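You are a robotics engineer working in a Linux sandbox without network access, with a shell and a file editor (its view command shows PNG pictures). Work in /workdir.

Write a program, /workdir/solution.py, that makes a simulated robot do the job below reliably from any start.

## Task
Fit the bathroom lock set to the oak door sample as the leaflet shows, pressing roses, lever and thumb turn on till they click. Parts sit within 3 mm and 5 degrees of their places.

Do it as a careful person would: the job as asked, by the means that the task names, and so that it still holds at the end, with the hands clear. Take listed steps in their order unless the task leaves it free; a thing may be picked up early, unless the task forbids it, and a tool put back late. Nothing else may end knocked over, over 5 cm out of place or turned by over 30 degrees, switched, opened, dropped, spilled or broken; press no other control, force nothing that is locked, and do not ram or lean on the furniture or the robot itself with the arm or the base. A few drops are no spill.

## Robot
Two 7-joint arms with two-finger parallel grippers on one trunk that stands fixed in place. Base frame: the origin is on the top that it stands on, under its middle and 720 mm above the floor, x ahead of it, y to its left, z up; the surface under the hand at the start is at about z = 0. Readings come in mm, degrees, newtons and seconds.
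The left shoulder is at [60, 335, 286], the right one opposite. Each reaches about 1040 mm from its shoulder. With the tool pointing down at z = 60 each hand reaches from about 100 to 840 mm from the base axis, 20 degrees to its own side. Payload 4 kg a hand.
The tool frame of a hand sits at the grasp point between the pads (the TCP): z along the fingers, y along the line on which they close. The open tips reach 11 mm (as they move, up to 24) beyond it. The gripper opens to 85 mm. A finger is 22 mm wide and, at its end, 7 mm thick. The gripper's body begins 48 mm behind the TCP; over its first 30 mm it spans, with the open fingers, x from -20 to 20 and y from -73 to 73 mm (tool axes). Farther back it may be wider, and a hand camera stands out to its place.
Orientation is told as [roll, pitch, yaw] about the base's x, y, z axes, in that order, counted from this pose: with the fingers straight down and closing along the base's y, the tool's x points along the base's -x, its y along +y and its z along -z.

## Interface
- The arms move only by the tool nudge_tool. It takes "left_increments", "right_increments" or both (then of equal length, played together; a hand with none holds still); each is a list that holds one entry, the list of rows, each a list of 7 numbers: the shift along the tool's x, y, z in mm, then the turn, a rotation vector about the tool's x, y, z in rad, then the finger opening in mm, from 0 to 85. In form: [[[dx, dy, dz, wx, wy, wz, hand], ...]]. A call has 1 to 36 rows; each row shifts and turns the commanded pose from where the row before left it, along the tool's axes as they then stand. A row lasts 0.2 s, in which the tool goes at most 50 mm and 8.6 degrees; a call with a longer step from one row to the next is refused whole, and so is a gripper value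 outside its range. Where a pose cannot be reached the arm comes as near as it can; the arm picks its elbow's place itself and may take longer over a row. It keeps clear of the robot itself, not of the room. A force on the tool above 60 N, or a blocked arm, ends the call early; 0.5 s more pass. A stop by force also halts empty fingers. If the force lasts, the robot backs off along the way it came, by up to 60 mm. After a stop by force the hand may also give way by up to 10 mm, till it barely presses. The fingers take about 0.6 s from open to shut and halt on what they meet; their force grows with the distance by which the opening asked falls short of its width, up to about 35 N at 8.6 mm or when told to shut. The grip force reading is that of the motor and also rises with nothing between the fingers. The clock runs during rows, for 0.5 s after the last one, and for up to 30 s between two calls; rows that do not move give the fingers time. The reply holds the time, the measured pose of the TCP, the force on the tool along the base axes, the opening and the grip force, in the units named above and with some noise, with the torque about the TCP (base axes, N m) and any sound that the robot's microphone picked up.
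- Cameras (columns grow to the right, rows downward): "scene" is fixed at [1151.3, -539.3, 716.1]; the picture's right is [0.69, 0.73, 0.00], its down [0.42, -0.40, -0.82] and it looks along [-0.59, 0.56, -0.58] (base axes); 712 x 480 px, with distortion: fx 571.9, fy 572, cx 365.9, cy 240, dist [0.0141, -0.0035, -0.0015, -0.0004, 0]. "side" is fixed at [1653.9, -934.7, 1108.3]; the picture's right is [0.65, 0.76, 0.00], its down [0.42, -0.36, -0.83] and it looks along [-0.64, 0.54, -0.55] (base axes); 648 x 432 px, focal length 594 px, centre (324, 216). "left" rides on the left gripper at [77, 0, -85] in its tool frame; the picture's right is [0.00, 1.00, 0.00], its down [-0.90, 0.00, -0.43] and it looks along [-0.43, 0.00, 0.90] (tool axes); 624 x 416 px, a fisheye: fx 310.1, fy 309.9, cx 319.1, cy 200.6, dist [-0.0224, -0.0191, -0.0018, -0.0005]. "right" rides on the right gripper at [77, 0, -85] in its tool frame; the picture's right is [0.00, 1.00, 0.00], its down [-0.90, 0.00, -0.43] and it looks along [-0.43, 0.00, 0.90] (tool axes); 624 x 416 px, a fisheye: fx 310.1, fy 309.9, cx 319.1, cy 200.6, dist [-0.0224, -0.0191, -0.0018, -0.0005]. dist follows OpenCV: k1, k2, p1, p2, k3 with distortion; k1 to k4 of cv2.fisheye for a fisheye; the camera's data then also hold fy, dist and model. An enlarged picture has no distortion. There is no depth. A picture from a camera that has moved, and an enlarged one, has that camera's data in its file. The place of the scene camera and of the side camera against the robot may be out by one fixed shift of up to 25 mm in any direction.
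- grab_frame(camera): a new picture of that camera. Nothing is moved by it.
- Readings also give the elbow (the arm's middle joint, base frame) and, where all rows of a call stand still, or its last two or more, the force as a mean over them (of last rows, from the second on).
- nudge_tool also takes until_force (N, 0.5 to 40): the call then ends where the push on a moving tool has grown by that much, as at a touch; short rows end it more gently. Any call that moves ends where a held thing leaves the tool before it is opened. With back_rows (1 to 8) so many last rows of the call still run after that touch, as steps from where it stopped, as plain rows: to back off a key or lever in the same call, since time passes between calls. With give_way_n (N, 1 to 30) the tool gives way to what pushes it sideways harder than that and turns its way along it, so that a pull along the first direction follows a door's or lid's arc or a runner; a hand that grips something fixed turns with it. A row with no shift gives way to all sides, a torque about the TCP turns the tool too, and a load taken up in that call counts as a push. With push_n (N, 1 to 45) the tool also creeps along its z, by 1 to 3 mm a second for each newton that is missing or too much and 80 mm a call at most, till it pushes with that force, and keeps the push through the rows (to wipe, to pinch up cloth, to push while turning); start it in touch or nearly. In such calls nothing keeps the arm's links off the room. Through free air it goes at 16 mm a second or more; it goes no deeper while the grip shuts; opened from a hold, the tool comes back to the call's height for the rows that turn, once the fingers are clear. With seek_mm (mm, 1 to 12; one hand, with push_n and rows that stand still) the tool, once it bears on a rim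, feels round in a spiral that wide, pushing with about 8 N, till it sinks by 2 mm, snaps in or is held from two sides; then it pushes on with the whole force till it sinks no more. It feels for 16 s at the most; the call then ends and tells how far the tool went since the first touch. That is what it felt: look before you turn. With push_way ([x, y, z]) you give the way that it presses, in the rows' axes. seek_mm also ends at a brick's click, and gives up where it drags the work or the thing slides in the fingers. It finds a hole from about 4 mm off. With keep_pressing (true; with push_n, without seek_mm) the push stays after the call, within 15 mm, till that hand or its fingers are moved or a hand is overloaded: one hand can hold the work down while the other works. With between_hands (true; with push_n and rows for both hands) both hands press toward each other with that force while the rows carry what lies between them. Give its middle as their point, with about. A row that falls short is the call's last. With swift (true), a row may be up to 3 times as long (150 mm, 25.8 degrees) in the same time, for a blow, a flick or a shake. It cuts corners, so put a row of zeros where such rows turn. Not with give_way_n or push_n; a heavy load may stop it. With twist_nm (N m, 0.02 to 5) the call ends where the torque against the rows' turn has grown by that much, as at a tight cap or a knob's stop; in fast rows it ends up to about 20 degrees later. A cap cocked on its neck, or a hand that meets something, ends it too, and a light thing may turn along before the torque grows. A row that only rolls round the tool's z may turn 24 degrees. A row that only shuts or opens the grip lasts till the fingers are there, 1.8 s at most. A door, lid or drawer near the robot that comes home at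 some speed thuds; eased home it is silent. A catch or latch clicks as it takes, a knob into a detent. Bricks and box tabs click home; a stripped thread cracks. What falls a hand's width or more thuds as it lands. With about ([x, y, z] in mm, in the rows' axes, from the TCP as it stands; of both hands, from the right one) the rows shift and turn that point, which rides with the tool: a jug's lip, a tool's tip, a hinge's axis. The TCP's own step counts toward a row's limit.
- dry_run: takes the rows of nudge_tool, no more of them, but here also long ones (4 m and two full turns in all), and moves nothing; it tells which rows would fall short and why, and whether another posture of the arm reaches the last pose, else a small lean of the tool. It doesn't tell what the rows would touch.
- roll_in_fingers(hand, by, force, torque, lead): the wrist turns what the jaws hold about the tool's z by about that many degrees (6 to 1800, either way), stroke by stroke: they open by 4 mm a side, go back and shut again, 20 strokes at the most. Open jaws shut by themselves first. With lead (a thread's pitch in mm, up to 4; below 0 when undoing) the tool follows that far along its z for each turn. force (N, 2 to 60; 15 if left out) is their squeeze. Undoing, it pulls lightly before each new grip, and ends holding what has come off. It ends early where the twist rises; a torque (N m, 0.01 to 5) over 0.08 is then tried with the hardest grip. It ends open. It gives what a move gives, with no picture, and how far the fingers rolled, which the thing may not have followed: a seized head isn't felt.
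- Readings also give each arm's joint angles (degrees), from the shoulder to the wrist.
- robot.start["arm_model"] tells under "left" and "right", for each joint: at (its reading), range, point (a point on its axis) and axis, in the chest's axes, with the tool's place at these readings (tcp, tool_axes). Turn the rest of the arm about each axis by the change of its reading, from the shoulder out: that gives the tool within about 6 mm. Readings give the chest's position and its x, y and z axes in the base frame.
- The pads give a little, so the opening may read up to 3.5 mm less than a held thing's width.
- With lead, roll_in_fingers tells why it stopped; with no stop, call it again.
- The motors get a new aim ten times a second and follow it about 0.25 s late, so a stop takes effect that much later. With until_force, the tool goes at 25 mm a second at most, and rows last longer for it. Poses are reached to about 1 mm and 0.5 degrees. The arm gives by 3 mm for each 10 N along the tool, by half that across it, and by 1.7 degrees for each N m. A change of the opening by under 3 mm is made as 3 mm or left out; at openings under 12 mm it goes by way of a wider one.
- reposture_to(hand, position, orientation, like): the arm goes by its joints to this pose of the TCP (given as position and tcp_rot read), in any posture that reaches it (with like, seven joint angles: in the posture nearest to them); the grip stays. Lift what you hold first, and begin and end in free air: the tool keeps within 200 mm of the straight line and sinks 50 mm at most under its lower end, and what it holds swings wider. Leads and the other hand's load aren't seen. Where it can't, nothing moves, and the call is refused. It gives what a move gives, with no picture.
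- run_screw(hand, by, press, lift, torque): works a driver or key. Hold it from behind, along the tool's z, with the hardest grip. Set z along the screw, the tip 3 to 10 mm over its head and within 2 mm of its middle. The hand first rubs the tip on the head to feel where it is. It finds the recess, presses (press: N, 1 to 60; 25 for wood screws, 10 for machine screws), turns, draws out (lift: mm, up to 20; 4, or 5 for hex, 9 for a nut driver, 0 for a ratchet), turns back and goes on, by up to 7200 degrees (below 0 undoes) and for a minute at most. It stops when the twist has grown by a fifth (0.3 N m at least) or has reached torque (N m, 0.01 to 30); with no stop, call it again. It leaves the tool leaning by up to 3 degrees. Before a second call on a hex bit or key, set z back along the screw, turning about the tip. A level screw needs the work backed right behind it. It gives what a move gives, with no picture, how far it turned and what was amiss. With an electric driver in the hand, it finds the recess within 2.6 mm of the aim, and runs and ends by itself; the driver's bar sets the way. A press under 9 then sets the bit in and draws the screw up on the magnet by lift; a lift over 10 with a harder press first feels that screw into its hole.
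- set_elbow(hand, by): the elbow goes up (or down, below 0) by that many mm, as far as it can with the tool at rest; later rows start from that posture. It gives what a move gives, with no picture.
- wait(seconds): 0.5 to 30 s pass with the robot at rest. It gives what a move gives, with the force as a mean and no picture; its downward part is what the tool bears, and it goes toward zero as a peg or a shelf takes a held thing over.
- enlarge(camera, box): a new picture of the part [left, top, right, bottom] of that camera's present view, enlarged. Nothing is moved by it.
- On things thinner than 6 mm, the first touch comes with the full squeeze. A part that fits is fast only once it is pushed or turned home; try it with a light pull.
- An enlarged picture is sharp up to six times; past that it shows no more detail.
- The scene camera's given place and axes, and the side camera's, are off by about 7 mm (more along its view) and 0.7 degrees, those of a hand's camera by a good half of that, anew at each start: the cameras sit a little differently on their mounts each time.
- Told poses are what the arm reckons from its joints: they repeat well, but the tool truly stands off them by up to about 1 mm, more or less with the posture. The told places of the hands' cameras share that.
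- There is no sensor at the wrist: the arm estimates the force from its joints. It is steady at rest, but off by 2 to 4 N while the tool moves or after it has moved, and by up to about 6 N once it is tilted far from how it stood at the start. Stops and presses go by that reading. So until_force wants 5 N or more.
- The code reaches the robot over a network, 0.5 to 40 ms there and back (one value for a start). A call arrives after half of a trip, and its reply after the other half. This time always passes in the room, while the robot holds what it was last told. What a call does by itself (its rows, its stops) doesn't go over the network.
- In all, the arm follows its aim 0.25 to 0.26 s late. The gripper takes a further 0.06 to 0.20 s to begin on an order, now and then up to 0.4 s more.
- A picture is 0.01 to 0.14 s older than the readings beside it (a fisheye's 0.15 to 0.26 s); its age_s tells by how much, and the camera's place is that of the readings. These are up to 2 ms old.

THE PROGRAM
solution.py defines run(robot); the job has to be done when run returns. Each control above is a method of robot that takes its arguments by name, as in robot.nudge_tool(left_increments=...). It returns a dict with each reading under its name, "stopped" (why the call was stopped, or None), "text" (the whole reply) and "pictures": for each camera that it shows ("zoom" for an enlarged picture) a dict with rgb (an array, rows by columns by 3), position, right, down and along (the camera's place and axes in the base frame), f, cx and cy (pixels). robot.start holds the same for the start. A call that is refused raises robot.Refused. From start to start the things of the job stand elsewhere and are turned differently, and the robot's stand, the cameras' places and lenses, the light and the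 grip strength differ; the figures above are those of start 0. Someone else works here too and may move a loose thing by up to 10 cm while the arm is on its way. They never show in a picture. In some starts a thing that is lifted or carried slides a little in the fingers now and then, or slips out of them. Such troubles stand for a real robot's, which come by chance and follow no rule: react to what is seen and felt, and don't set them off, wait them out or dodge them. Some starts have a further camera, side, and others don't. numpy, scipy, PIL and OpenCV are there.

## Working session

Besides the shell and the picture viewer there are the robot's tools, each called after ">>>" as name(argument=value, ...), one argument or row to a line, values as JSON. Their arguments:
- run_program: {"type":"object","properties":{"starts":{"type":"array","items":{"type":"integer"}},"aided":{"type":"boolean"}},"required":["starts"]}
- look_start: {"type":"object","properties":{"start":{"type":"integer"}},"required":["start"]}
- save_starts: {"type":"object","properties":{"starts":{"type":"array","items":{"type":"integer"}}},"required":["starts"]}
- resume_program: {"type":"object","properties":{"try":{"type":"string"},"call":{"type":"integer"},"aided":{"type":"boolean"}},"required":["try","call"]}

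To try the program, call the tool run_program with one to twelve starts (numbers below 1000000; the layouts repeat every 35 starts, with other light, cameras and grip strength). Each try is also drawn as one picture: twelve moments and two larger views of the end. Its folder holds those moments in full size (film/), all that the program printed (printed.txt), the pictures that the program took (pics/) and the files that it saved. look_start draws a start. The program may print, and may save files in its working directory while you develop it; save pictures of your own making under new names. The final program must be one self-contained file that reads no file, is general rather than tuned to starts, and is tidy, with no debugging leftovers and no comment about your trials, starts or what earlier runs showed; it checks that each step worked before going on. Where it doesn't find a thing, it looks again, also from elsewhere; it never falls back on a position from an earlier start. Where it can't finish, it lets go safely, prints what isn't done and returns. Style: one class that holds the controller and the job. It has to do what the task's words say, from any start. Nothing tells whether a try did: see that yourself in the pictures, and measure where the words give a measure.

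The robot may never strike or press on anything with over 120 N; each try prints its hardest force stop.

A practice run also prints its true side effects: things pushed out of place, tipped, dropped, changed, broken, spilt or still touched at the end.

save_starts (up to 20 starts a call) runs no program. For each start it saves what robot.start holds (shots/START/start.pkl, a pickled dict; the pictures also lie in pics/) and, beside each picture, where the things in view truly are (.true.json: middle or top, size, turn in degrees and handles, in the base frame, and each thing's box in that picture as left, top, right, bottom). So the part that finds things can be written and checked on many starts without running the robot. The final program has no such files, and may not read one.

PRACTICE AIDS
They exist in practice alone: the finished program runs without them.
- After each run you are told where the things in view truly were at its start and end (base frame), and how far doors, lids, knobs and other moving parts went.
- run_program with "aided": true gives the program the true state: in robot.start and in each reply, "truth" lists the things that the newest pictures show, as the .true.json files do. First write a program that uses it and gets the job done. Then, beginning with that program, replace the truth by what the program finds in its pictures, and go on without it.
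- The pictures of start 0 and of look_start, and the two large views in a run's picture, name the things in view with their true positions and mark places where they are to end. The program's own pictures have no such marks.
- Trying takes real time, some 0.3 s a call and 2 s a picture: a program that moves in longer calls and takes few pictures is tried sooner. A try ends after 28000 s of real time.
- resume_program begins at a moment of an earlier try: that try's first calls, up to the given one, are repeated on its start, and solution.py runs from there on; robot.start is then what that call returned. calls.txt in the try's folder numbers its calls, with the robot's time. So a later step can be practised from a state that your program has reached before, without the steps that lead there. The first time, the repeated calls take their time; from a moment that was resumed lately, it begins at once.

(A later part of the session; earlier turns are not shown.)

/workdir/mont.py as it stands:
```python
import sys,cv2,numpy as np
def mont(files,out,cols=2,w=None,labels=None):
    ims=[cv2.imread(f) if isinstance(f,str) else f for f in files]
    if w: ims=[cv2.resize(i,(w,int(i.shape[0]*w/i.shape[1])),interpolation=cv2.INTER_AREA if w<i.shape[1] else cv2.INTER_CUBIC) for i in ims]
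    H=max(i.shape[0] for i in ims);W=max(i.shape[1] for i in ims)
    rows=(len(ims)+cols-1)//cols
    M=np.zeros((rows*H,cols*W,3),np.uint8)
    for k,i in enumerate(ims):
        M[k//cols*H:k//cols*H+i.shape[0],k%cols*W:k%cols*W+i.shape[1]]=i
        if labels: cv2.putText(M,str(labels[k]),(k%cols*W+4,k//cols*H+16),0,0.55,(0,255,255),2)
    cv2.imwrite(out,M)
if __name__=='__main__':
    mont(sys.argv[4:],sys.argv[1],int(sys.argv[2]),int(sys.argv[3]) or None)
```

```bash
cd /workdir; cat src/65_parts.py src/60_look.py
```

```text
    def get_bearings(self):
        """Finds the door sample, how the cameras sit, the leaflet's stand and the parts."""
        views = [self.find_door()]
        for hand, margin in (('right', 30), ('left', 22)):
            self.margin = margin
            self.calibrate(hand, views)
        self.parts = {name: self.door @ m for name, m in SPINDLE_RACK.items()}
        self.rest('left')
        scene = self.photo('scene', moved(self.door, (80, 60, 40)), 560)
        match, fix = camera_fix(scene, self.door)
        self.fixes['scene'], scene.camera = self.fixes['scene'] @ fix, scene.camera @ fix
        self.scene_agrees = match > 0.33
        self.leaflet = self.find_stand([scene] * self.scene_agrees)
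        self.survey()

    def find_stand(self, views):
        """The pose of the leaflet's stand, with looks from further places as long as it does not show well."""
        middle, front = moved(self.door, (330, 220, 130)), moved(self.door, np.array(list(product((130, 330, 530), [100], (10, 260)))))
        hand, own = self.nearest_hand(middle), []
        for enough in (0.4, 0.3, 0.22):
            own.append(self.look(hand, middle, 330, (430, 500), (25, 40, 55), earlier=own, targets=front))
            leaflet, match = find_leaflet(views + own, self.door)
            if match > enough:
                return leaflet
        raise Setback('the leaflet is nowhere to be seen')

    def read(self, view):
        return read_metal(view, self.door, self.furniture())

    def nearest_hand(self, point):
        return min(HANDS, key=lambda hand: norm(point - self.chains[hand].points[1]))

    def survey(self):
        """Looks over the whole worktop for the loose parts."""
        spots = moved(self.door, SURVEY + self.random.normal(0, (25, 25, 0), np.shape(SURVEY)) * (self.surveys > 0))
        leans = ((0, 15, 30, 42), (30, 42), (20, 50))[self.surveys % 3]
        self.surveys += 1
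        views = []
        for hand in HANDS:
            self.rest(OTHER[hand])
            for spot in spots:
                if self.nearest_hand(spot) == hand:
                    with suppress(Setback):
                        views.append(self.read(self.look(hand, spot, 240, (380, 430), leans)))
        blind = moved(self.door, worktop_grid()[3::7, 3::7].reshape(-1, 3) + 15 * Z)
        blind = unseen(blind[distance(self.furniture() + self.columns(), blind) > 12], views)
        if self.scene_agrees:
            self.rest(HANDS[-1])
            views.append(self.read(self.photo('scene', moved(self.door, (20, 0, 20)), 620)))
        held = [load.name for load in self.loads.values() if load]
        self.parts = {n: m for n, m in self.parts.items() if n in (*self.fitted, *SPINDLE_RACK, *held)}
        self.make_out(views)
        if self.missing():
            views += self.fill_gaps(blind)
            self.make_out(views)
        return views

    def missing(self):
        return [name for name in SEATS if name not in self.parts]

    def fill_gaps(self, blind):
        """Looks at the largest patches of the worktop that have not been seen."""
        views = []
        for _ in range(5):
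            if len(blind):
                near = norm(blind[:, None] - blind, axis=2) < 130
                patch = near[(near.sum(1) * self.random.uniform(0.4, 1, len(blind))).argmax()]
                spot, hand = blind[patch].mean(0), self.nearest_hand(blind[patch].mean(0))
                with suppress(Setback):
                    self.rest(OTHER[hand])
                    views.append(self.read(self.look(hand, spot, 220, (300, 380), (0, 20, 40), targets=thinned(blind[patch], 20))))
                blind = unseen(blind[~patch], views[-1:])
        return views

    def make_out(self, views):
        """Names the parts in the views, and takes a closer look at metal that is left unexplained."""
        self.identify(views)
        for colour in ('steel', 'brass'):
            patches = [unclaimed(patch, self.parts) for patch in metal_spots(views, self.door, colour)]
            for patch in [patch for patch in patches if len(patch) > 20][:4]:
                if any(shape_of(name).colour == colour for name in self.missing()):
                    with suppress(Setback):
                        self.identify(self.close_views(patch.mean(0) + 15 * Z, 120))

    def identify(self, views):
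        fixed = self.furniture() + self.columns()
        self.parts = identify(self.missing(), self.parts, views, self.door, fixed, self.random, self.surveys > 1)

    def close_views(self, point, radius, without=(), targets=None):
        """Two looks at the point from different sides."""
        first = self.nearest_hand(point)
        for hand in (first, OTHER[first]):
            views = []
            with suppress(Setback):
                self.rest(OTHER[hand])
                for leans in ((0, 15, 30, 45), (30, 45)):
                    view = self.look(hand, point, radius, (230, 280), leans, earlier=views, without=without, targets=targets)
                    views.append(self.read(view))
                return views
        raise Setback('neither hand can get a look at it')

    def locate(self, name):
        """Finds from close by exactly how a loose part lies."""
        model, guess = shape_of(name), self.parts[name]
        middle = moved(guess, model.middle)
        try:
            views = self.close_views(middle, model.radius + 40, [name])
        except Setback:
            self.forget(name)
            raise
        if name in SPINDLE_RACK and abs(guess[2, 2]) > 0.97:
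            self.parts[name], match = fit_pose(model, views, guess, (1.5, 1.5, 1, 0.7, 0.7, 5), (3, 1.5, 0.7), self.furniture())
            if match > 0.2:
                return
        spots = middle * (1, 1, 0) + floor_at(self.door, middle) * Z + self.random.normal(0, (12, 12, 0), (50, 3))
        lean = 180 if guess[2, 2] < 0.85 else model.lean
        found = settle(model, views, guess, self.furniture()), search(model, views, spots, self.random, self.furniture(), lean)
        score, part = max(found, key=rating)
        self.parts[name] = bedded(model, part, self.furniture() + [TABLE])
        if score < SURE + 0.08 * (name in SPINDLE_RACK) or twin_of(name, part, self.parts):
            self.forget(name)
            raise Setback('it is no longer where it was')

    def fixed_solids(self):
        return self.furniture() + solids_of({name: self.parts[name] for name in self.fitted})

    def anchored(self, view, point):
        """The view with its camera shifted so that the door sample, near the point, is where it is known to be."""
        rims = [ROSE.edges + np.r_[SEATS[n][:3, 3], [0] * 10] for n in self.fitted if n.endswith('rose')]
        solids = DOOR.solids + solids_of({name: SEATS[name] for name in self.fitted})
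        sample_piece = SimpleNamespace(solids=solids, edges=np.concatenate([DOOR.edges] + rims), middle=moved(inv(self.door), point))
        loads = [s for h, load in self.loads.items() if load for s in placed(self.load_pose(h), shape_of(load.name).solids)]
        view.slack = 0.1
        door, match = fit_pose(sample_piece, [view], self.door, (1, 1, 1, 0.15, 0.15, 0.15), (3, 1.5, 0.8, 0.6), loads)
        if match > 0.25:
            view.camera = self.door @ inv(door) @ view.camera
        view.slack = 0.2 if match > 0.25 else 1.0
        return view

    def in_seat(self, name, views):
        """The pose on the way into its seat in which the part best explains the views, and how well it shows there."""
        model, seat, screens = shape_of(name), self.door @ SEATS[name], self.fixed_solids()
        guesses = [seat @ pose(-short * model.way - out * Y) for short in np.arange(0, min(model.depth, 50), 1.5)
                   for out in ((0, 2, 4) if name in THROUGH else (0,))]
        likely = sorted(guesses[1:] + [self.parts.get(name, seat)], key=lambda m: -evidence(model, views, m, screens, 1.0))
        found = [fit_pose(model, views, m, (1, 1, 1, 1, 1, 2), (2.5, 1.2, 0.7), screens)[0] for m in [seat] + likely[:4]]
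        part = max(found, key=lambda m: evidence(model, views, m, screens))
        votes = support(model, views, part, screens)
        return part, votes.sum() / (len(votes) + 10)

    def examine(self, name):
        """Looks at the part's seat, and tells whether the part is in it or on the way in. An empty
        mortise has the edges of a flush faceplate, so that counts only for one that was pushed there."""
        model, seat = shape_of(name), self.door @ SEATS[name]
        pushed = name in self.parts and self.offset(name)[0] < 2 * FLUSH
        targets = moved(seat, thinned(model.points, 150))
        targets = targets[distance(self.fixed_solids(), targets) > 1]
        point = moved(seat, -6 * Y) if name in TUBES else targets.mean(0)
        views = self.close_views(point, 90, [name], targets)
        self.parts[name], shown = self.in_seat(name, [self.anchored(view, point) for view in views])
        flush = name in TUBES and self.offset(name)[0] < FLUSH
        if not (pushed if flush else shown > (0.17 if pushed else 0.25)):
            self.forget(name)
        return name in self.parts

    def forget(self, name):
        self.parts.pop(name, None)

    # ------------------------------------------------------------ looking

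    def camera_pose(self, camera):
        told = self.tool(camera) @ self.mounts[camera] if camera in HANDS else self.cameras[camera].camera
        return told @ self.fixes[camera]

    def photo(self, camera, point, radius):
        """An enlarged picture of a ball round the point."""
        whole = self.cameras[camera]
        local = moved(inv(self.camera_pose(camera)), point)
        middle, size = pixels(whole, local), np.array(whole.rgb.shape[1::-1])
        if local[2] < 20 or not within(whole, middle, -40):
            raise Setback(f'the {camera} camera does not face that way')
        half = max(whole.f * np.arctan(radius / norm(local)), 45)
        low, high = np.clip(middle - half, 0, size - 60), np.clip(middle + half, 60, size)
        if camera in HANDS:
            self.call('wait', seconds=0.5)
        picture = self.call('enlarge', camera=camera, box=[int(v) for v in (*low, *high)])['pictures']['zoom']
        view = as_view(picture, told_camera(picture) @ self.fixes[camera])
        view.name, view.slack = camera, 0.4 if camera in HANDS else 2.5
        view.screens = self.columns()
        for hand in HANDS:
            own = placed(self.tool(hand), fingers(round(self.gap(hand))))
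            view.screens += own if hand == camera else self.arm_solids(hand, bare=True)
        return view

    def viewpoints(self, hand, point, distances, leans, earlier=(), roll=0, without=(), along=None, keep_clear=(), targets=None):
        """Costs, postures and tool poses for a clear look at the targets round the point: from another side than the
        earlier views, with the wrist rolled against theirs, and along a given line, as far as these are asked for."""
        sights = [moved(turn(Z, a + 7 * lean) @ turn(Y, lean), -Z) for lean in leans for a in range(0, 360, 45 if lean else 360)]
        eyes = np.array([point - d * s for s in sights for d in distances])
        targets = point + 22 * np.array([X, -X, Y, -Y, 0.3 * Z]) if targets is None else targets
        other = self.arm_solids(OTHER[hand]) + list(keep_clear)
        blockers = self.furniture() + self.things(*without) + self.arm_solids(OTHER[hand], bare=True)
        targets = np.r_[targets[distance(blockers, targets) > 1], [point]]
        blind = np.array([6 * hidden(blockers, targets, eye).mean() for eye in eyes])
        for view in earlier:
            blind += 6 * ramp(unit(point - eyes) @ unit(point - view.camera[:3, 3]), np.cos(0.7), np.cos(0.35))
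        if along is not None:
            blind += 6 * (1 - np.abs(unit(point - eyes) @ along))
        mount = self.mounts[hand] @ self.fixes[hand]
        tools = np.array([frame(eye, point - eye, X + 0.1 * Y) @ turn(Z, a) @ turn(X, -11) @ inv(mount)
                          for eye in eyes for a in range(0, 360, 45)])
        behind_fingers = hidden(fingers(round(self.gap(hand))), carried(inv(tools), targets).reshape(-1, 3), mount[:3, 3])
        cost = np.repeat(blind, 8) + 12 * behind_fingers.reshape(len(tools), -1).mean(1)
        for view in earlier:
            cost += roll * np.clip((tools @ mount)[:, :3, 0] @ view.camera[:3, 0], 0.3, 1)
        usable = self.hand_room(hand, tools, other) > self.margin
        if not usable.any():
            return []
        q, effort = self.postures(hand, tools[usable], other)
        best = sorted(zip(effort + cost[usable], q, tools[usable]), key=rating)[:40]
        return [(cost + self.detour(hand, q), q, tool) for cost, q, tool in best if np.isfinite(cost)]

    def face(self, hand, point, distances, leans, **wishes):
        for _, q, tool in sorted(self.viewpoints(hand, point, distances, leans, **wishes), key=rating)[:8]:
            with suppress(Refusal):
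                return self.travel(hand, q, tool)
        raise Setback(f'the {hand} hand finds no place to look from')

    def look(self, hand, point, radius, distances, leans, **wishes):
        self.face(hand, point, distances, leans, **wishes)
        return self.photo(hand, point, radius)

    def find_door(self):
        """Finds the door sample roughly from afar, and confirms it with a hand's camera."""
        views = list(self.cameras.values())
        for hand in ('right', 'left', 'right'):
            self.door = find_station(views)
            self.parts = {name: self.door @ m for name, m in SPINDLE_RACK.items()}
            view = self.look(hand, moved(self.door, (0, 40, 40)), 380, (400, 450), (0, 20, 35))
            door, match = fit_pose(STATION, [view], find_station([view], self.door), (9, 9, 4, 0.5, 0.5, 2), (12, 6, 3, 2))
            if match > 0.3:
                self.door = door
                return view
            self.rest(hand)
            pictures = {name: self.call('grab_frame', camera=name)['pictures'][name] for name in self.cameras}
            views = [view] + [as_view(p, told_camera(p)) for p in pictures.values()]
        raise Setback('the door sample is nowhere to be seen')

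    def calibrate(self, hand, views):
        """Finds how the hand's camera really sits, from looks at the door with the wrist turned."""
        self.rest(OTHER[hand])
        own = []
        for leans in ((0, 15), (40,), (30, 45), (20, 40)):
            own.append(self.look(hand, moved(self.door, (0, 50, 55)), 135, (250, 290), leans, earlier=own, roll=4))
        views += own
        door = shift(*self.door[:2, 3]) @ turn(Z, heading_of(self.door))

        def place(x, view):
            return inv(view.camera @ twist(x[6:12] if view.name == 'left' else x[12:])) @ door @ twist(x[:6])

        x, match = fit(STATION, views, place, [6, 6, 0.7, 0.1, 0.1, 1.5] + 2 * [4, 4, 4, 0.5, 0.5, 0.5], (10, 6, 3, 1.5, 1, 0.7))
        if match < 0.25:
            raise Setback(f'the {hand} camera does not agree with itself')
        self.door = door @ twist(x[:6])
        for name, fix in zip(HANDS, (twist(x[6:12]), twist(x[12:]))):
            self.fixes[name] = self.fixes[name] @ fix
            for view in views:
                view.camera = view.camera @ fix if view.name == name else view.camera
        return match
```

```bash
cd /workdir; grep -v 'feel\|slide_in\|REFUSED' runs/050_start98/log.txt | cut -c1-190 | grep -n -i 'lever' | head -70; cat dev/show.py; cat dev/dv.py
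```

```text
4: 112 c57  survey  v11-17 thick s[-325.   65.   46.] thin sp[-325.    0.   42.] bolt[-276. -105.   10.] first r[ 265. -173.    8.] second [-30. -48.   9.] latch[-163. -117.   10.] lever[  1. 
16: 232 c105   locate lever v25-26 sc0.55  
17: 232 c105   plan_pick lever  left cost 1.0 lean 12 w19 open 37 fits False
18: 249 c113    !! grip left lever the fingers did not get it
19: 250 c114   !! pick lever the fingers did not get it
20: 250 c114  !! clear_away lever the fingers did not get it
21: 263 c121   locate lever v28-29 sc0.59  
22: 263 c121   plan_pick lever  right cost 1.7 lean 13 w19 open 37 fits False
23: 282 c130    !! grip right lever the fingers did not get it
24: 284 c131   !! pick lever the fingers did not get it
25: 284 c131  !! clear_away lever the fingers did not get it
26: 296 c138   locate lever v31-32 sc0.60  
27: 296 c138   plan_pick lever  left cost 3.3 lean 26 w19 open 37 fits False
28: 312 c146    grip left lever  gap 17.6
29: 313 c147      > LOST nudge_tool None the lever has slipped out of the fingers
30: 313 c147   !! pick lever the lever has slipped out of the fingers
31: 313 c147  !! clear_away lever the lever has slipped out of the fingers
92: 807 c407  locate lever v73-74 sc0.57  
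93: 807 c407  plan_pick lever  left cost 0.7 lean 4 w19 open 37 fits False
94: 820 c414   grip left lever  gap 18.8
95: 822 c415  pick lever v75-75 m0.46
103: 914 c455  !! locate lever it is no longer where it was
104: 960 c478  survey  v84-90 lever[ -10. -203.   24.] thumb t[357. 117.  13.] ERR ? ?
105: 983 c484  locate lever v91-92 sc0.73  
106: 983 c484  plan_pick lever  right cost 0.8 lean 2 w19 open 37 fits False
107: 998 c492   grip right lever  gap 18.8
108:1000 c493  pick lever v93-93 m0.46
110:1031 c506   grip left lever  gap 18.8
114:1075 c525   align left lever v96-99 
118:1089 c534 fit_part lever v73-99 
# show.py SIZE COLS [-o] run:k,k,k ...   (-o: overlay held part and known parts)
exec(open('/workdir/dev/dv.py').read())
size,cols=map(int,sys.argv[1:3]);ims=[]
for a in sys.argv[3:]:
    if a=='-o': continue
    run,ks=a.split(':')
    for k in ks.split(','):
        R=rec(run.replace('_','_start'),int(k));v=R.view;items=[(shape_of(n),m) for n,m in {**R.parts,**dict(R.held.values())}.items()] if '-o' in sys.argv else []
        s=size/max(v.rgb.shape[:2]);w=SimpleNamespace(**vars(v));w.rgb=cv2.resize(v.rgb,None,fx=s,fy=s,interpolation=cv2.INTER_AREA);w.f=v.f*s;w.centre=(v.centre+.5)*s-.5
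        ims.append(label(draw(w,items),run+':'+k))
grid(ims,cols)
import json,glob,sys,time,pickle,os
sys.path.insert(0,'/workdir')
exec(compile(''.join(open(_f).read() for _f in sorted(glob.glob('/workdir/src/*.py'))),'/workdir/dev/all.py','exec'));open('/workdir/dev/all.py','w').write(''.join(open(_f).read() for _f in sorted(glob.glob('/workdir/src/*.py'))))
from mont import mont
np.set_printoptions(suppress=True,precision=2,linewidth=200)
def load(f,fix=np.eye(4)):
    c=json.load(open(f.replace('.png','.json')));c['rgb']=cv2.imread(f)[...,::-1].copy()
    v=as_view(c,told_camera(c)@fix);v.name=f;return v
def draw(v,items,scale=1,crop=False):
    im=cv2.resize(v.rgb[...,::-1].copy(),None,fx=scale,fy=scale,interpolation=cv2.INTER_CUBIC)
    for model,M,*col in items:
        tc=inv(v.camera)@M
        p,t,_=visible_edges(model,inv(tc)[:3,3],placed(inv(M),v.screens))
        for u in pixels(v,moved(tc,p)):
            if np.abs(u).max()<3000: cv2.circle(im,tuple((((u+.5)*scale-.5)*16).astype(int)),14,col[0] if col else (0,255,0),-1,cv2.LINE_AA,4)
    return im
def mk(solids,edges,**k):
    return SimpleNamespace(solids=solids,edges=np.concatenate(edges),middle=np.zeros(3),**k)
def dimfit(make,d0,views,place,spread,reaches=(3,1.5,1,.8,.6),dsig=1.5):
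    "make(dims)->model; alternates edge search with a joint solve for dims and x"
    names=list(d0);d=np.array([d0[n] for n in names],float);x=np.zeros(len(spread));nx=len(x);nd=len(d)
    sl=np.zeros(2*len(views))
    for reach in reaches:
      for rep in range(2):
        model=make(SimpleNamespace(**dict(zip(names,d))))
        P=lambda x,sl,k: shift(*sl[2*k:2*k+2])@place(x,views[k])
        prior=np.r_[spread,[dsig]*nd,[v.slack for v in views for _ in 'xy']]**-2.0
        N=np.diag(prior);g=prior*np.r_[x,d-np.array(list(d0.values())),sl];sc=[]
        alts=[]
        for j in range(nd):
            dd=d.copy();dd[j]+=1e-4;alts.append(make(SimpleNamespace(**dict(zip(names,dd)))).edges)
        for k,v in enumerate(views):
            m=P(x,sl,k);e=find_edges(model,v,m,reach)
            if e is None: continue
            rows=(e.planes[:,:,None]*np.c_[e.points,np.ones(len(e.points))][:,None]).reshape(-1,12)
            misses=(rows@m[:3].ravel())[:,None]+e.offsets;soft=max(reach*(.5,.3)[rep],.9*e.pixel)
            votes=e.strength/(1+(misses/soft)**2)**2;b=votes.argmax(1);i=np.arange(len(b));miss,vote=misses[i,b],votes[i,b]
            J=np.zeros((len(b),len(prior)))
            for j in range(nx): J[:,j]=rows@(P(x+1e-3*np.eye(nx)[j],sl,k)-m)[:3].ravel()/1e-3
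            E=model.edges[e.index];side=(e.points-E[:,:3])/np.maximum(E[:,12:],1e-9)
            for j in range(nd):
                if len(alts[j])!=len(model.edges): continue
                D=(alts[j][e.index]-E)/1e-4;J[:,nx+j]=(e.planes*((D[:,:3]+side*D[:,12:])@m[:3,:3].T)).sum(1)
            J[:,nx+nd+2*k:nx+nd+2*k+2]=e.planes[:,:2]
            W=J.T*vote/(1.5*soft)**2;N+=W@J;g+=W@miss;sc.append(vote.mean())
        s=np.linalg.solve(N,g);x-=s[:nx];d-=s[nx:nx+nd];sl-=s[nx+nd:]
    sd=np.sqrt(np.diag(inv(N)))
    print('x',x,'match',np.round(sc,2),'slack',sl)
    print('  '.join('%s=%.2f(%.2f)'%(n,a,b) for n,a,b in zip(names,d,sd[nx:])))
    return x,make(SimpleNamespace(**dict(zip(names,d)))),[P(x,sl,k) for k in range(len(views))]
def truth(st):
    th={}
    for s in (st%35,st%35+35):
        for f in glob.glob(f'/workdir/shots/{s}/pics/*.true.json'):
            for t in json.load(open(f))['things']: th[(t['name'],tuple(t['centre']))]=t
    return [th[k] for k in sorted(th)]
def true_door(st):
    t=[t for t in truth(st) if t['name']=='thin spindle'][0]
    return shift(*t['centre'][:2])@turn(Z,t['yaw'])@shift(325,0)
def unslim(d):
    v=SimpleNamespace(**d);v.rgb=cv2.imdecode(d['rgb'],1);v.blurs={};v.screens=[Solid(*s) for s in d['screens']];return v
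DATA={int(f.split('start')[1].split('/')[0]):f for f in sorted(glob.glob('/workdir/runs/0[12][90]_start*/data.pkl'))}
def data(st):
    D=pickle.load(open(DATA[st],'rb'))
    for k in ('cal','survey'): D[k]=[unslim(v) for v in D[k]]
    D['scene']=unslim(D['scene']);D['close']=[(t,p,[unslim(v) for v in vs]) for t,p,vs in D['close']]
    return SimpleNamespace(**D)
bgr=lambda v:v.rgb[...,::-1].copy()
KIND={'tubular latch':'latch','tubular bolt':'bolt','door rose':'rose','lever handle':'lever','thumb turn':'thumb turn','thick spindle':'thick spindle','thin spindle':'thin spindle'}
def furn(D): return placed(D.door,FIXTURES+LADDER)+placed(D.leaflet,LEAFLET.solids)+MAST+[BEHIND]
def err(t,m):
    sh=SHAPES[KIND[t['name']]];e=moved(m,sh.middle)-t['centre'];tilt=np.degrees(np.arccos(np.clip(m[2,2],-1,1)))
    return e,tilt-t['tilt'],(heading_of(m)-t['yaw']+90)%180-90
def crop(v,items,p,r=75,size=200):
    c=project(v,np.array(p,float));h=r*v.f/norm(p-v.camera[:3,3]);k=size/(2*h)
    w=SimpleNamespace(**vars(v));w.rgb=cv2.warpAffine(v.rgb,np.array([[k,0,size/2-k*c[0]],[0,k,size/2-k*c[1]]]),(size,size),flags=cv2.INTER_CUBIC);w.f=v.f*k;w.centre=(v.centre-c)*k+size/2
    return draw(w,items)
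def rec(run,k):
    R=SimpleNamespace(**pickle.load(open(glob.glob(f'/workdir/runs/{run}')[0]+'/views/%03d.pkl'%k,'rb')));R.view=unslim(R.view);R.held={h:(l['name'],R.tools[h]@l['pose']) for h,l in R.loads.items() if l};return R
def grid(ims,cols,out='v/a.png',size=None):
    if size: ims=[cv2.resize(i,(size,int(size*i.shape[0]/i.shape[1])),interpolation=cv2.INTER_AREA) for i in ims]
    H,W=max(i.shape[0] for i in ims),max(i.shape[1] for i in ims);o=np.zeros((H*-(-len(ims)//cols),W*cols,3),np.uint8)
    for k,i in enumerate(ims): o[k//cols*H:k//cols*H+i.shape[0],k%cols*W:k%cols*W+i.shape[1]]=i
    cv2.imwrite('/workdir/'+out,o)
def label(im,t): return cv2.putText(im,str(t),(4,18),0,.55,(255,255,0),2)
def fitter(R):
    s=LockFitter.__new__(LockFitter);s.door,s.leaflet,s.parts,s.fitted=R.door,R.leaflet,dict(R.parts),list(R.fitted)
    s.loads={h:(SimpleNamespace(**l) if l else None) for h,l in R.loads.items()};s.tool=lambda h:R.tools[h];s.random=np.random.default_rng(0)
    return s
def votes(v,model,m,screens=(),size=500,reach=.7):
    e=find_edges(model,v,inv(v.camera)@m,reach,screens);k=size/max(v.rgb.shape[:2]);im=cv2.resize(bgr(v),None,fx=k,fy=k,interpolation=cv2.INTER_AREA)
    if e is None: return im
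    soft=np.maximum(.22*reach,e.blur);w=(e.strength/(1+(e.offsets/soft)**2)**2).max(1)
    for u,a in zip(project(v,moved(m,e.points)),w): cv2.circle(im,tuple((((u+.5)*k-.5)*16).astype(int)),16,(0,int(min(255,a*500)),int(max(0,255-a*500))),-1,cv2.LINE_AA,4)
    return label(im,'%.2f'%w.mean())
```

```bash
cd /workdir; cat runs/050_start98/printed.txt | head -30; echo; cat runs/050_start110/printed.txt | head -30; cat dev/debug.py
```

```text
bolt: the fingers did not get it
bolt: the fingers did not get it
bolt: the lever has slipped out of the fingers
lever: it does not show in the fingers
lever: it does not show in the fingers
lever: it does not show in the fingers
lever: it is no longer where it was
The lock set is fitted.

latch: it stops 36 mm short
second rose: it has shifted in the fingers
lever: it is no longer where it was
lever: the lever has slipped out of the fingers
lever: it is no longer where it was
lever: it does not show in the fingers
lever: it does not show in the fingers
lever: it does not show in the fingers
The lock set is fitted.


import pickle, time, traceback, os
np.set_printoptions(suppress=True, precision=1, linewidth=250)
KIND = {'tubular latch': 'latch', 'tubular bolt': 'bolt', 'door rose': 'rose', 'lever handle': 'lever', 'thumb turn': 'thumb turn', 'thick spindle': 'thick spindle', 'thin spindle': 'thin spindle'}
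def slim(v):
    return dict(rgb=cv2.imencode('.jpg', v.rgb, [cv2.IMWRITE_JPEG_QUALITY, 97, cv2.IMWRITE_JPEG_SAMPLING_FACTOR, cv2.IMWRITE_JPEG_SAMPLING_FACTOR_444])[1], **{k: x for k, x in vars(v).items() if k not in ('rgb', 'blurs', 'screens', 'metal')}, screens=[tuple(s) for s in v.screens])
class Debug(LockFitter):
    calls, depth, shots = 0, 0, 0
    def log(s, *a):
        with open('log.txt', 'a') as f: print('%4.0f c%d%s' % (s.now['t'], s.calls, ' ' * s.depth), *a, file=f)
    def call(s, control, **k):
        try: r = LockFitter.call(s, control, **k)
        except Refusal as e: s.log('REFUSED', e, *([k['hand'], s.joints(k['hand']), np.array(k['like']), s.joints(OTHER[k['hand']])] if 'like' in k else [])); raise
        except Setback as e: s.calls += 1; s.log('  > LOST', control, str(s.now.get('heard')), e); raise
        s.calls += 1
        with open('trace.pkl', 'ab') as f: pickle.dump(dict(c=s.calls, control=control, k=k, r={a: b for a, b in r.items() if a not in ('pictures', 'truth', 'text')}), f)
        if r.get('truth') and control == 'enlarge': s.truth = r['truth']
        if r.get('heard') or (r.get('stopped') and 'as much as was asked' not in r['stopped']):
            s.log('  >', control, r.get('heard') or '', '|', str(r.get('stopped')).split(';')[0][-70:])
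        return r
    def photo(s, c, p, r):
        v = LockFitter.photo(s, c, p, r)
        v.truth, v.number = getattr(s, 'truth', []), s.shots
        os.makedirs('views', exist_ok=True)
        pickle.dump(dict(view=slim(v), door=s.door, leaflet=s.leaflet, parts=dict(s.parts), fitted=list(s.fitted), tools={h: s.tool(h) for h in HANDS}, loads={h: l and dict(vars(l)) for h, l in s.loads.items()}, point=p, stack=[f.name for f in traceback.extract_stack() if f.name in TRACED]), open('views/%03d.pkl' % s.shots, 'wb'))
        s.shots += 1
        return v
    def err(s, name, m):
        sh = shape_of(name); c = moved(m, sh.middle)
        ts = [t for t in getattr(s, 'truth', []) if t['name'] in KIND and SHAPES[KIND[t['name']]] is sh and 'centre' in t]
        if not ts: return ''
        t = min(ts, key=lambda t: norm(c - t['centre']))
        return 'err %s tilt %.0f/%.0f yaw %.0f' % (c - t['centre'], np.degrees(np.arccos(np.clip(m[2, 2], -1, 1))), t.get('tilt', 0), (heading_of(m) - t['yaw'] + 90) % 180 - 90)
    def save(s):
        pickle.dump({k: v for k, v in vars(s).items() if k not in ('robot', 'now', 'cameras')} | {'cameras': {n: slim(v) for n, v in s.cameras.items()}}, open('state%d.pkl' % s.calls, 'wb'))
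    def after(s, n, a, r, before):
        if n == 'check_load':
            l = s.loads[a[0]]; sup = [support(shape_of(l.name), [v], s.load_pose(a[0]), s.fixed_solids()) for v in a[1]]
            return 'sup %s change %s gap %.1f %s' % (' '.join('%.0f/%d' % (x.sum(), len(x)) for x in sup), untwist(inv(pose(l.pose[:3, 3])) @ l.pose @ inv(before) @ pose(l.pose[:3, 3])), s.gap(a[0]), s.err(l.name, s.load_pose(a[0])))
        if n in ('locate', 'examine') and a[0] in s.parts: return '%s %s %s' % ('sc%.2f' % LAST['score'] if n == 'locate' else '', np.array(s.offset(a[0])) if r else '', s.err(a[0], s.parts[a[0]]))
        if n == 'find_stand': return 'm%.2f %s %.1f scene %s' % (LAST['leaflet'], r[:2, 3], heading_of(r), s.scene_agrees)
        if n == 'in_seat': return 'shown %.2f' % r[1]
        if n == 'pick': return 'm%.2f' % LAST['match']
        if n == 'survey': return ' '.join('%s%s' % (k[:7], moved(inv(s.door) @ m, shape_of(k).middle).round()) for k, m in s.parts.items() if k not in s.fitted) + ' ERR ' + ' '.join('%.0f' % norm(np.array(e.split('[')[1].split(']')[0].split(), float)) if (e := s.err(k, m)) else '?' for k, m in s.parts.items() if k not in s.fitted)
        if n == 'plan_pick': return r and '%s cost %.1f lean %.0f w%d open %d fits %s' % (r.hand, r.cost, np.degrees(np.arccos(-r.tool[2, 2])), r.grasp.width, r.opening, r.grasp.fits)
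        if n == 'spindle_top': return moved(inv(s.door @ SEATS[a[0]]), r)
        if n == 'find_lugs': return s.err(s.loads[a[0]].name, s.load_pose(a[0]))
        if n in ('feel', 'seek'): return '%s %s F %s' % ('%.0fN' % a[2] if n == 'feel' else '', 'short %s' % ((inv(s.door) @ a[1])[:3, 3] - (inv(s.door) @ s.tool(a[0]))[:3, 3]) if n == 'feel' else 'went %s' % ((inv(s.door) @ s.tool(a[0]))[:3, 3] - (inv(s.door) @ before)[:3, 3]), np.array(s.now[a[0] + '_contact_force']))
        if n == 'grip': return 'gap %.1f' % s.gap(a[0])
        if n == 'push': return 'left %.1f' % s.last_short
        if n == 'get_bearings': return 'door %s %.1f scene %s leaflet %s' % (s.door[:3, 3], heading_of(s.door), s.scene_agrees, s.leaflet is not None)
        return '%.2f' % r if isinstance(r, (float, np.floating)) else r if isinstance(r, bool) else ''
    def short_of(s, *a):
        s.last_short = LockFitter.short_of(s, *a); return s.last_short
LAST = dict(match=0, score=0)
real_fit_pose, real_settle = fit_pose, settle
def fit_pose(*a, **k):
    r = real_fit_pose(*a, **k); LAST['match'] = r[1]; return r
def settle(*a, **k):
    r = real_settle(*a, **k); LAST['score'] = max(LAST['score'], r[0]); return r
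real_find_leaflet = find_leaflet
def find_leaflet(*a):
    r = real_find_leaflet(*a); LAST['leaflet'] = r[1]; return r
TRACED = 'find_stand get_bearings calibrate survey locate examine in_seat plan_pick pick hand_over find_lugs put_down insert push align spindle_top slide_in seek feel check_load grip clear_away drag fill_gaps fit_part'.split()
def traced(n):
    f = getattr(LockFitter, n)
    def g(s, *a, **k):
        before = s.loads[a[0]].pose if n == 'check_load' else s.tool(a[0]) if n == 'seek' else None
        if n == 'locate': LAST['score'] = 0
        words = ' '.join(x for x in a if isinstance(x, str)); first = s.shots
        if n in ('fit_part', 'insert', 'hand_over', 'find_lugs'): s.save()
        s.depth += 1
        try: r = f(s, *a, **k)
        except Setback as e: s.depth -= 1; s.log('!!', n, words, e); raise
        s.depth -= 1
        if n == 'feel' and not r: return r
        s.log(n, words, 'v%d-%d' % (first, s.shots - 1) if s.shots > first else '', s.after(n, a, r, before))
        return r
    setattr(Debug, n, g)
for n_ in TRACED:
    if hasattr(LockFitter, n_): traced(n_)
def run(robot):
    s = Debug(robot)
    try: s.work()
    except Exception: s.log(traceback.format_exc()); print(traceback.format_exc()[-600:])
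    s.log('END cpu %.0f' % time.process_time())
_real_advance = LockFitter.advance
def _advance(s, name):
    try: return _real_advance(s, name)
    except ValueError: s.log('VALUEERROR', traceback.format_exc()); raise
Debug.advance = _advance
```

```bash
cd /workdir; export OMP_NUM_THREADS=1 OPENBLAS_NUM_THREADS=1; sed -n 92,106p <(grep -v 'feel\|slide_in\|REFUSED' runs/050_start98/log.txt | cut -c1-190); python3 dev/show.py 300 4 -o 050_98:25,26,27,31,73,74,75,76,77,91,92,93
```

```text
 807 c407  locate lever v73-74 sc0.57  
 807 c407  plan_pick lever  left cost 0.7 lean 4 w19 open 37 fits False
 820 c414   grip left lever  gap 18.8
 822 c415  pick lever v75-75 m0.46
 836 c423   !! check_load left it does not show in the fingers
 836 c423  !! hand_over left it does not show in the fingers
 856 c431   !! check_load left it does not show in the fingers
 856 c431  !! hand_over left it does not show in the fingers
 876 c439   !! check_load left it does not show in the fingers
 876 c439  !! hand_over left it does not show in the fingers
 902 c448  put_down left  
 914 c455  !! locate lever it is no longer where it was
 960 c478  survey  v84-90 lever[ -10. -203.   24.] thumb t[357. 117.  13.] ERR ? ?
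 983 c484  locate lever v91-92 sc0.73  
 983 c484  plan_pick lever  right cost 0.8 lean 2 w19 open 37 fits False
```

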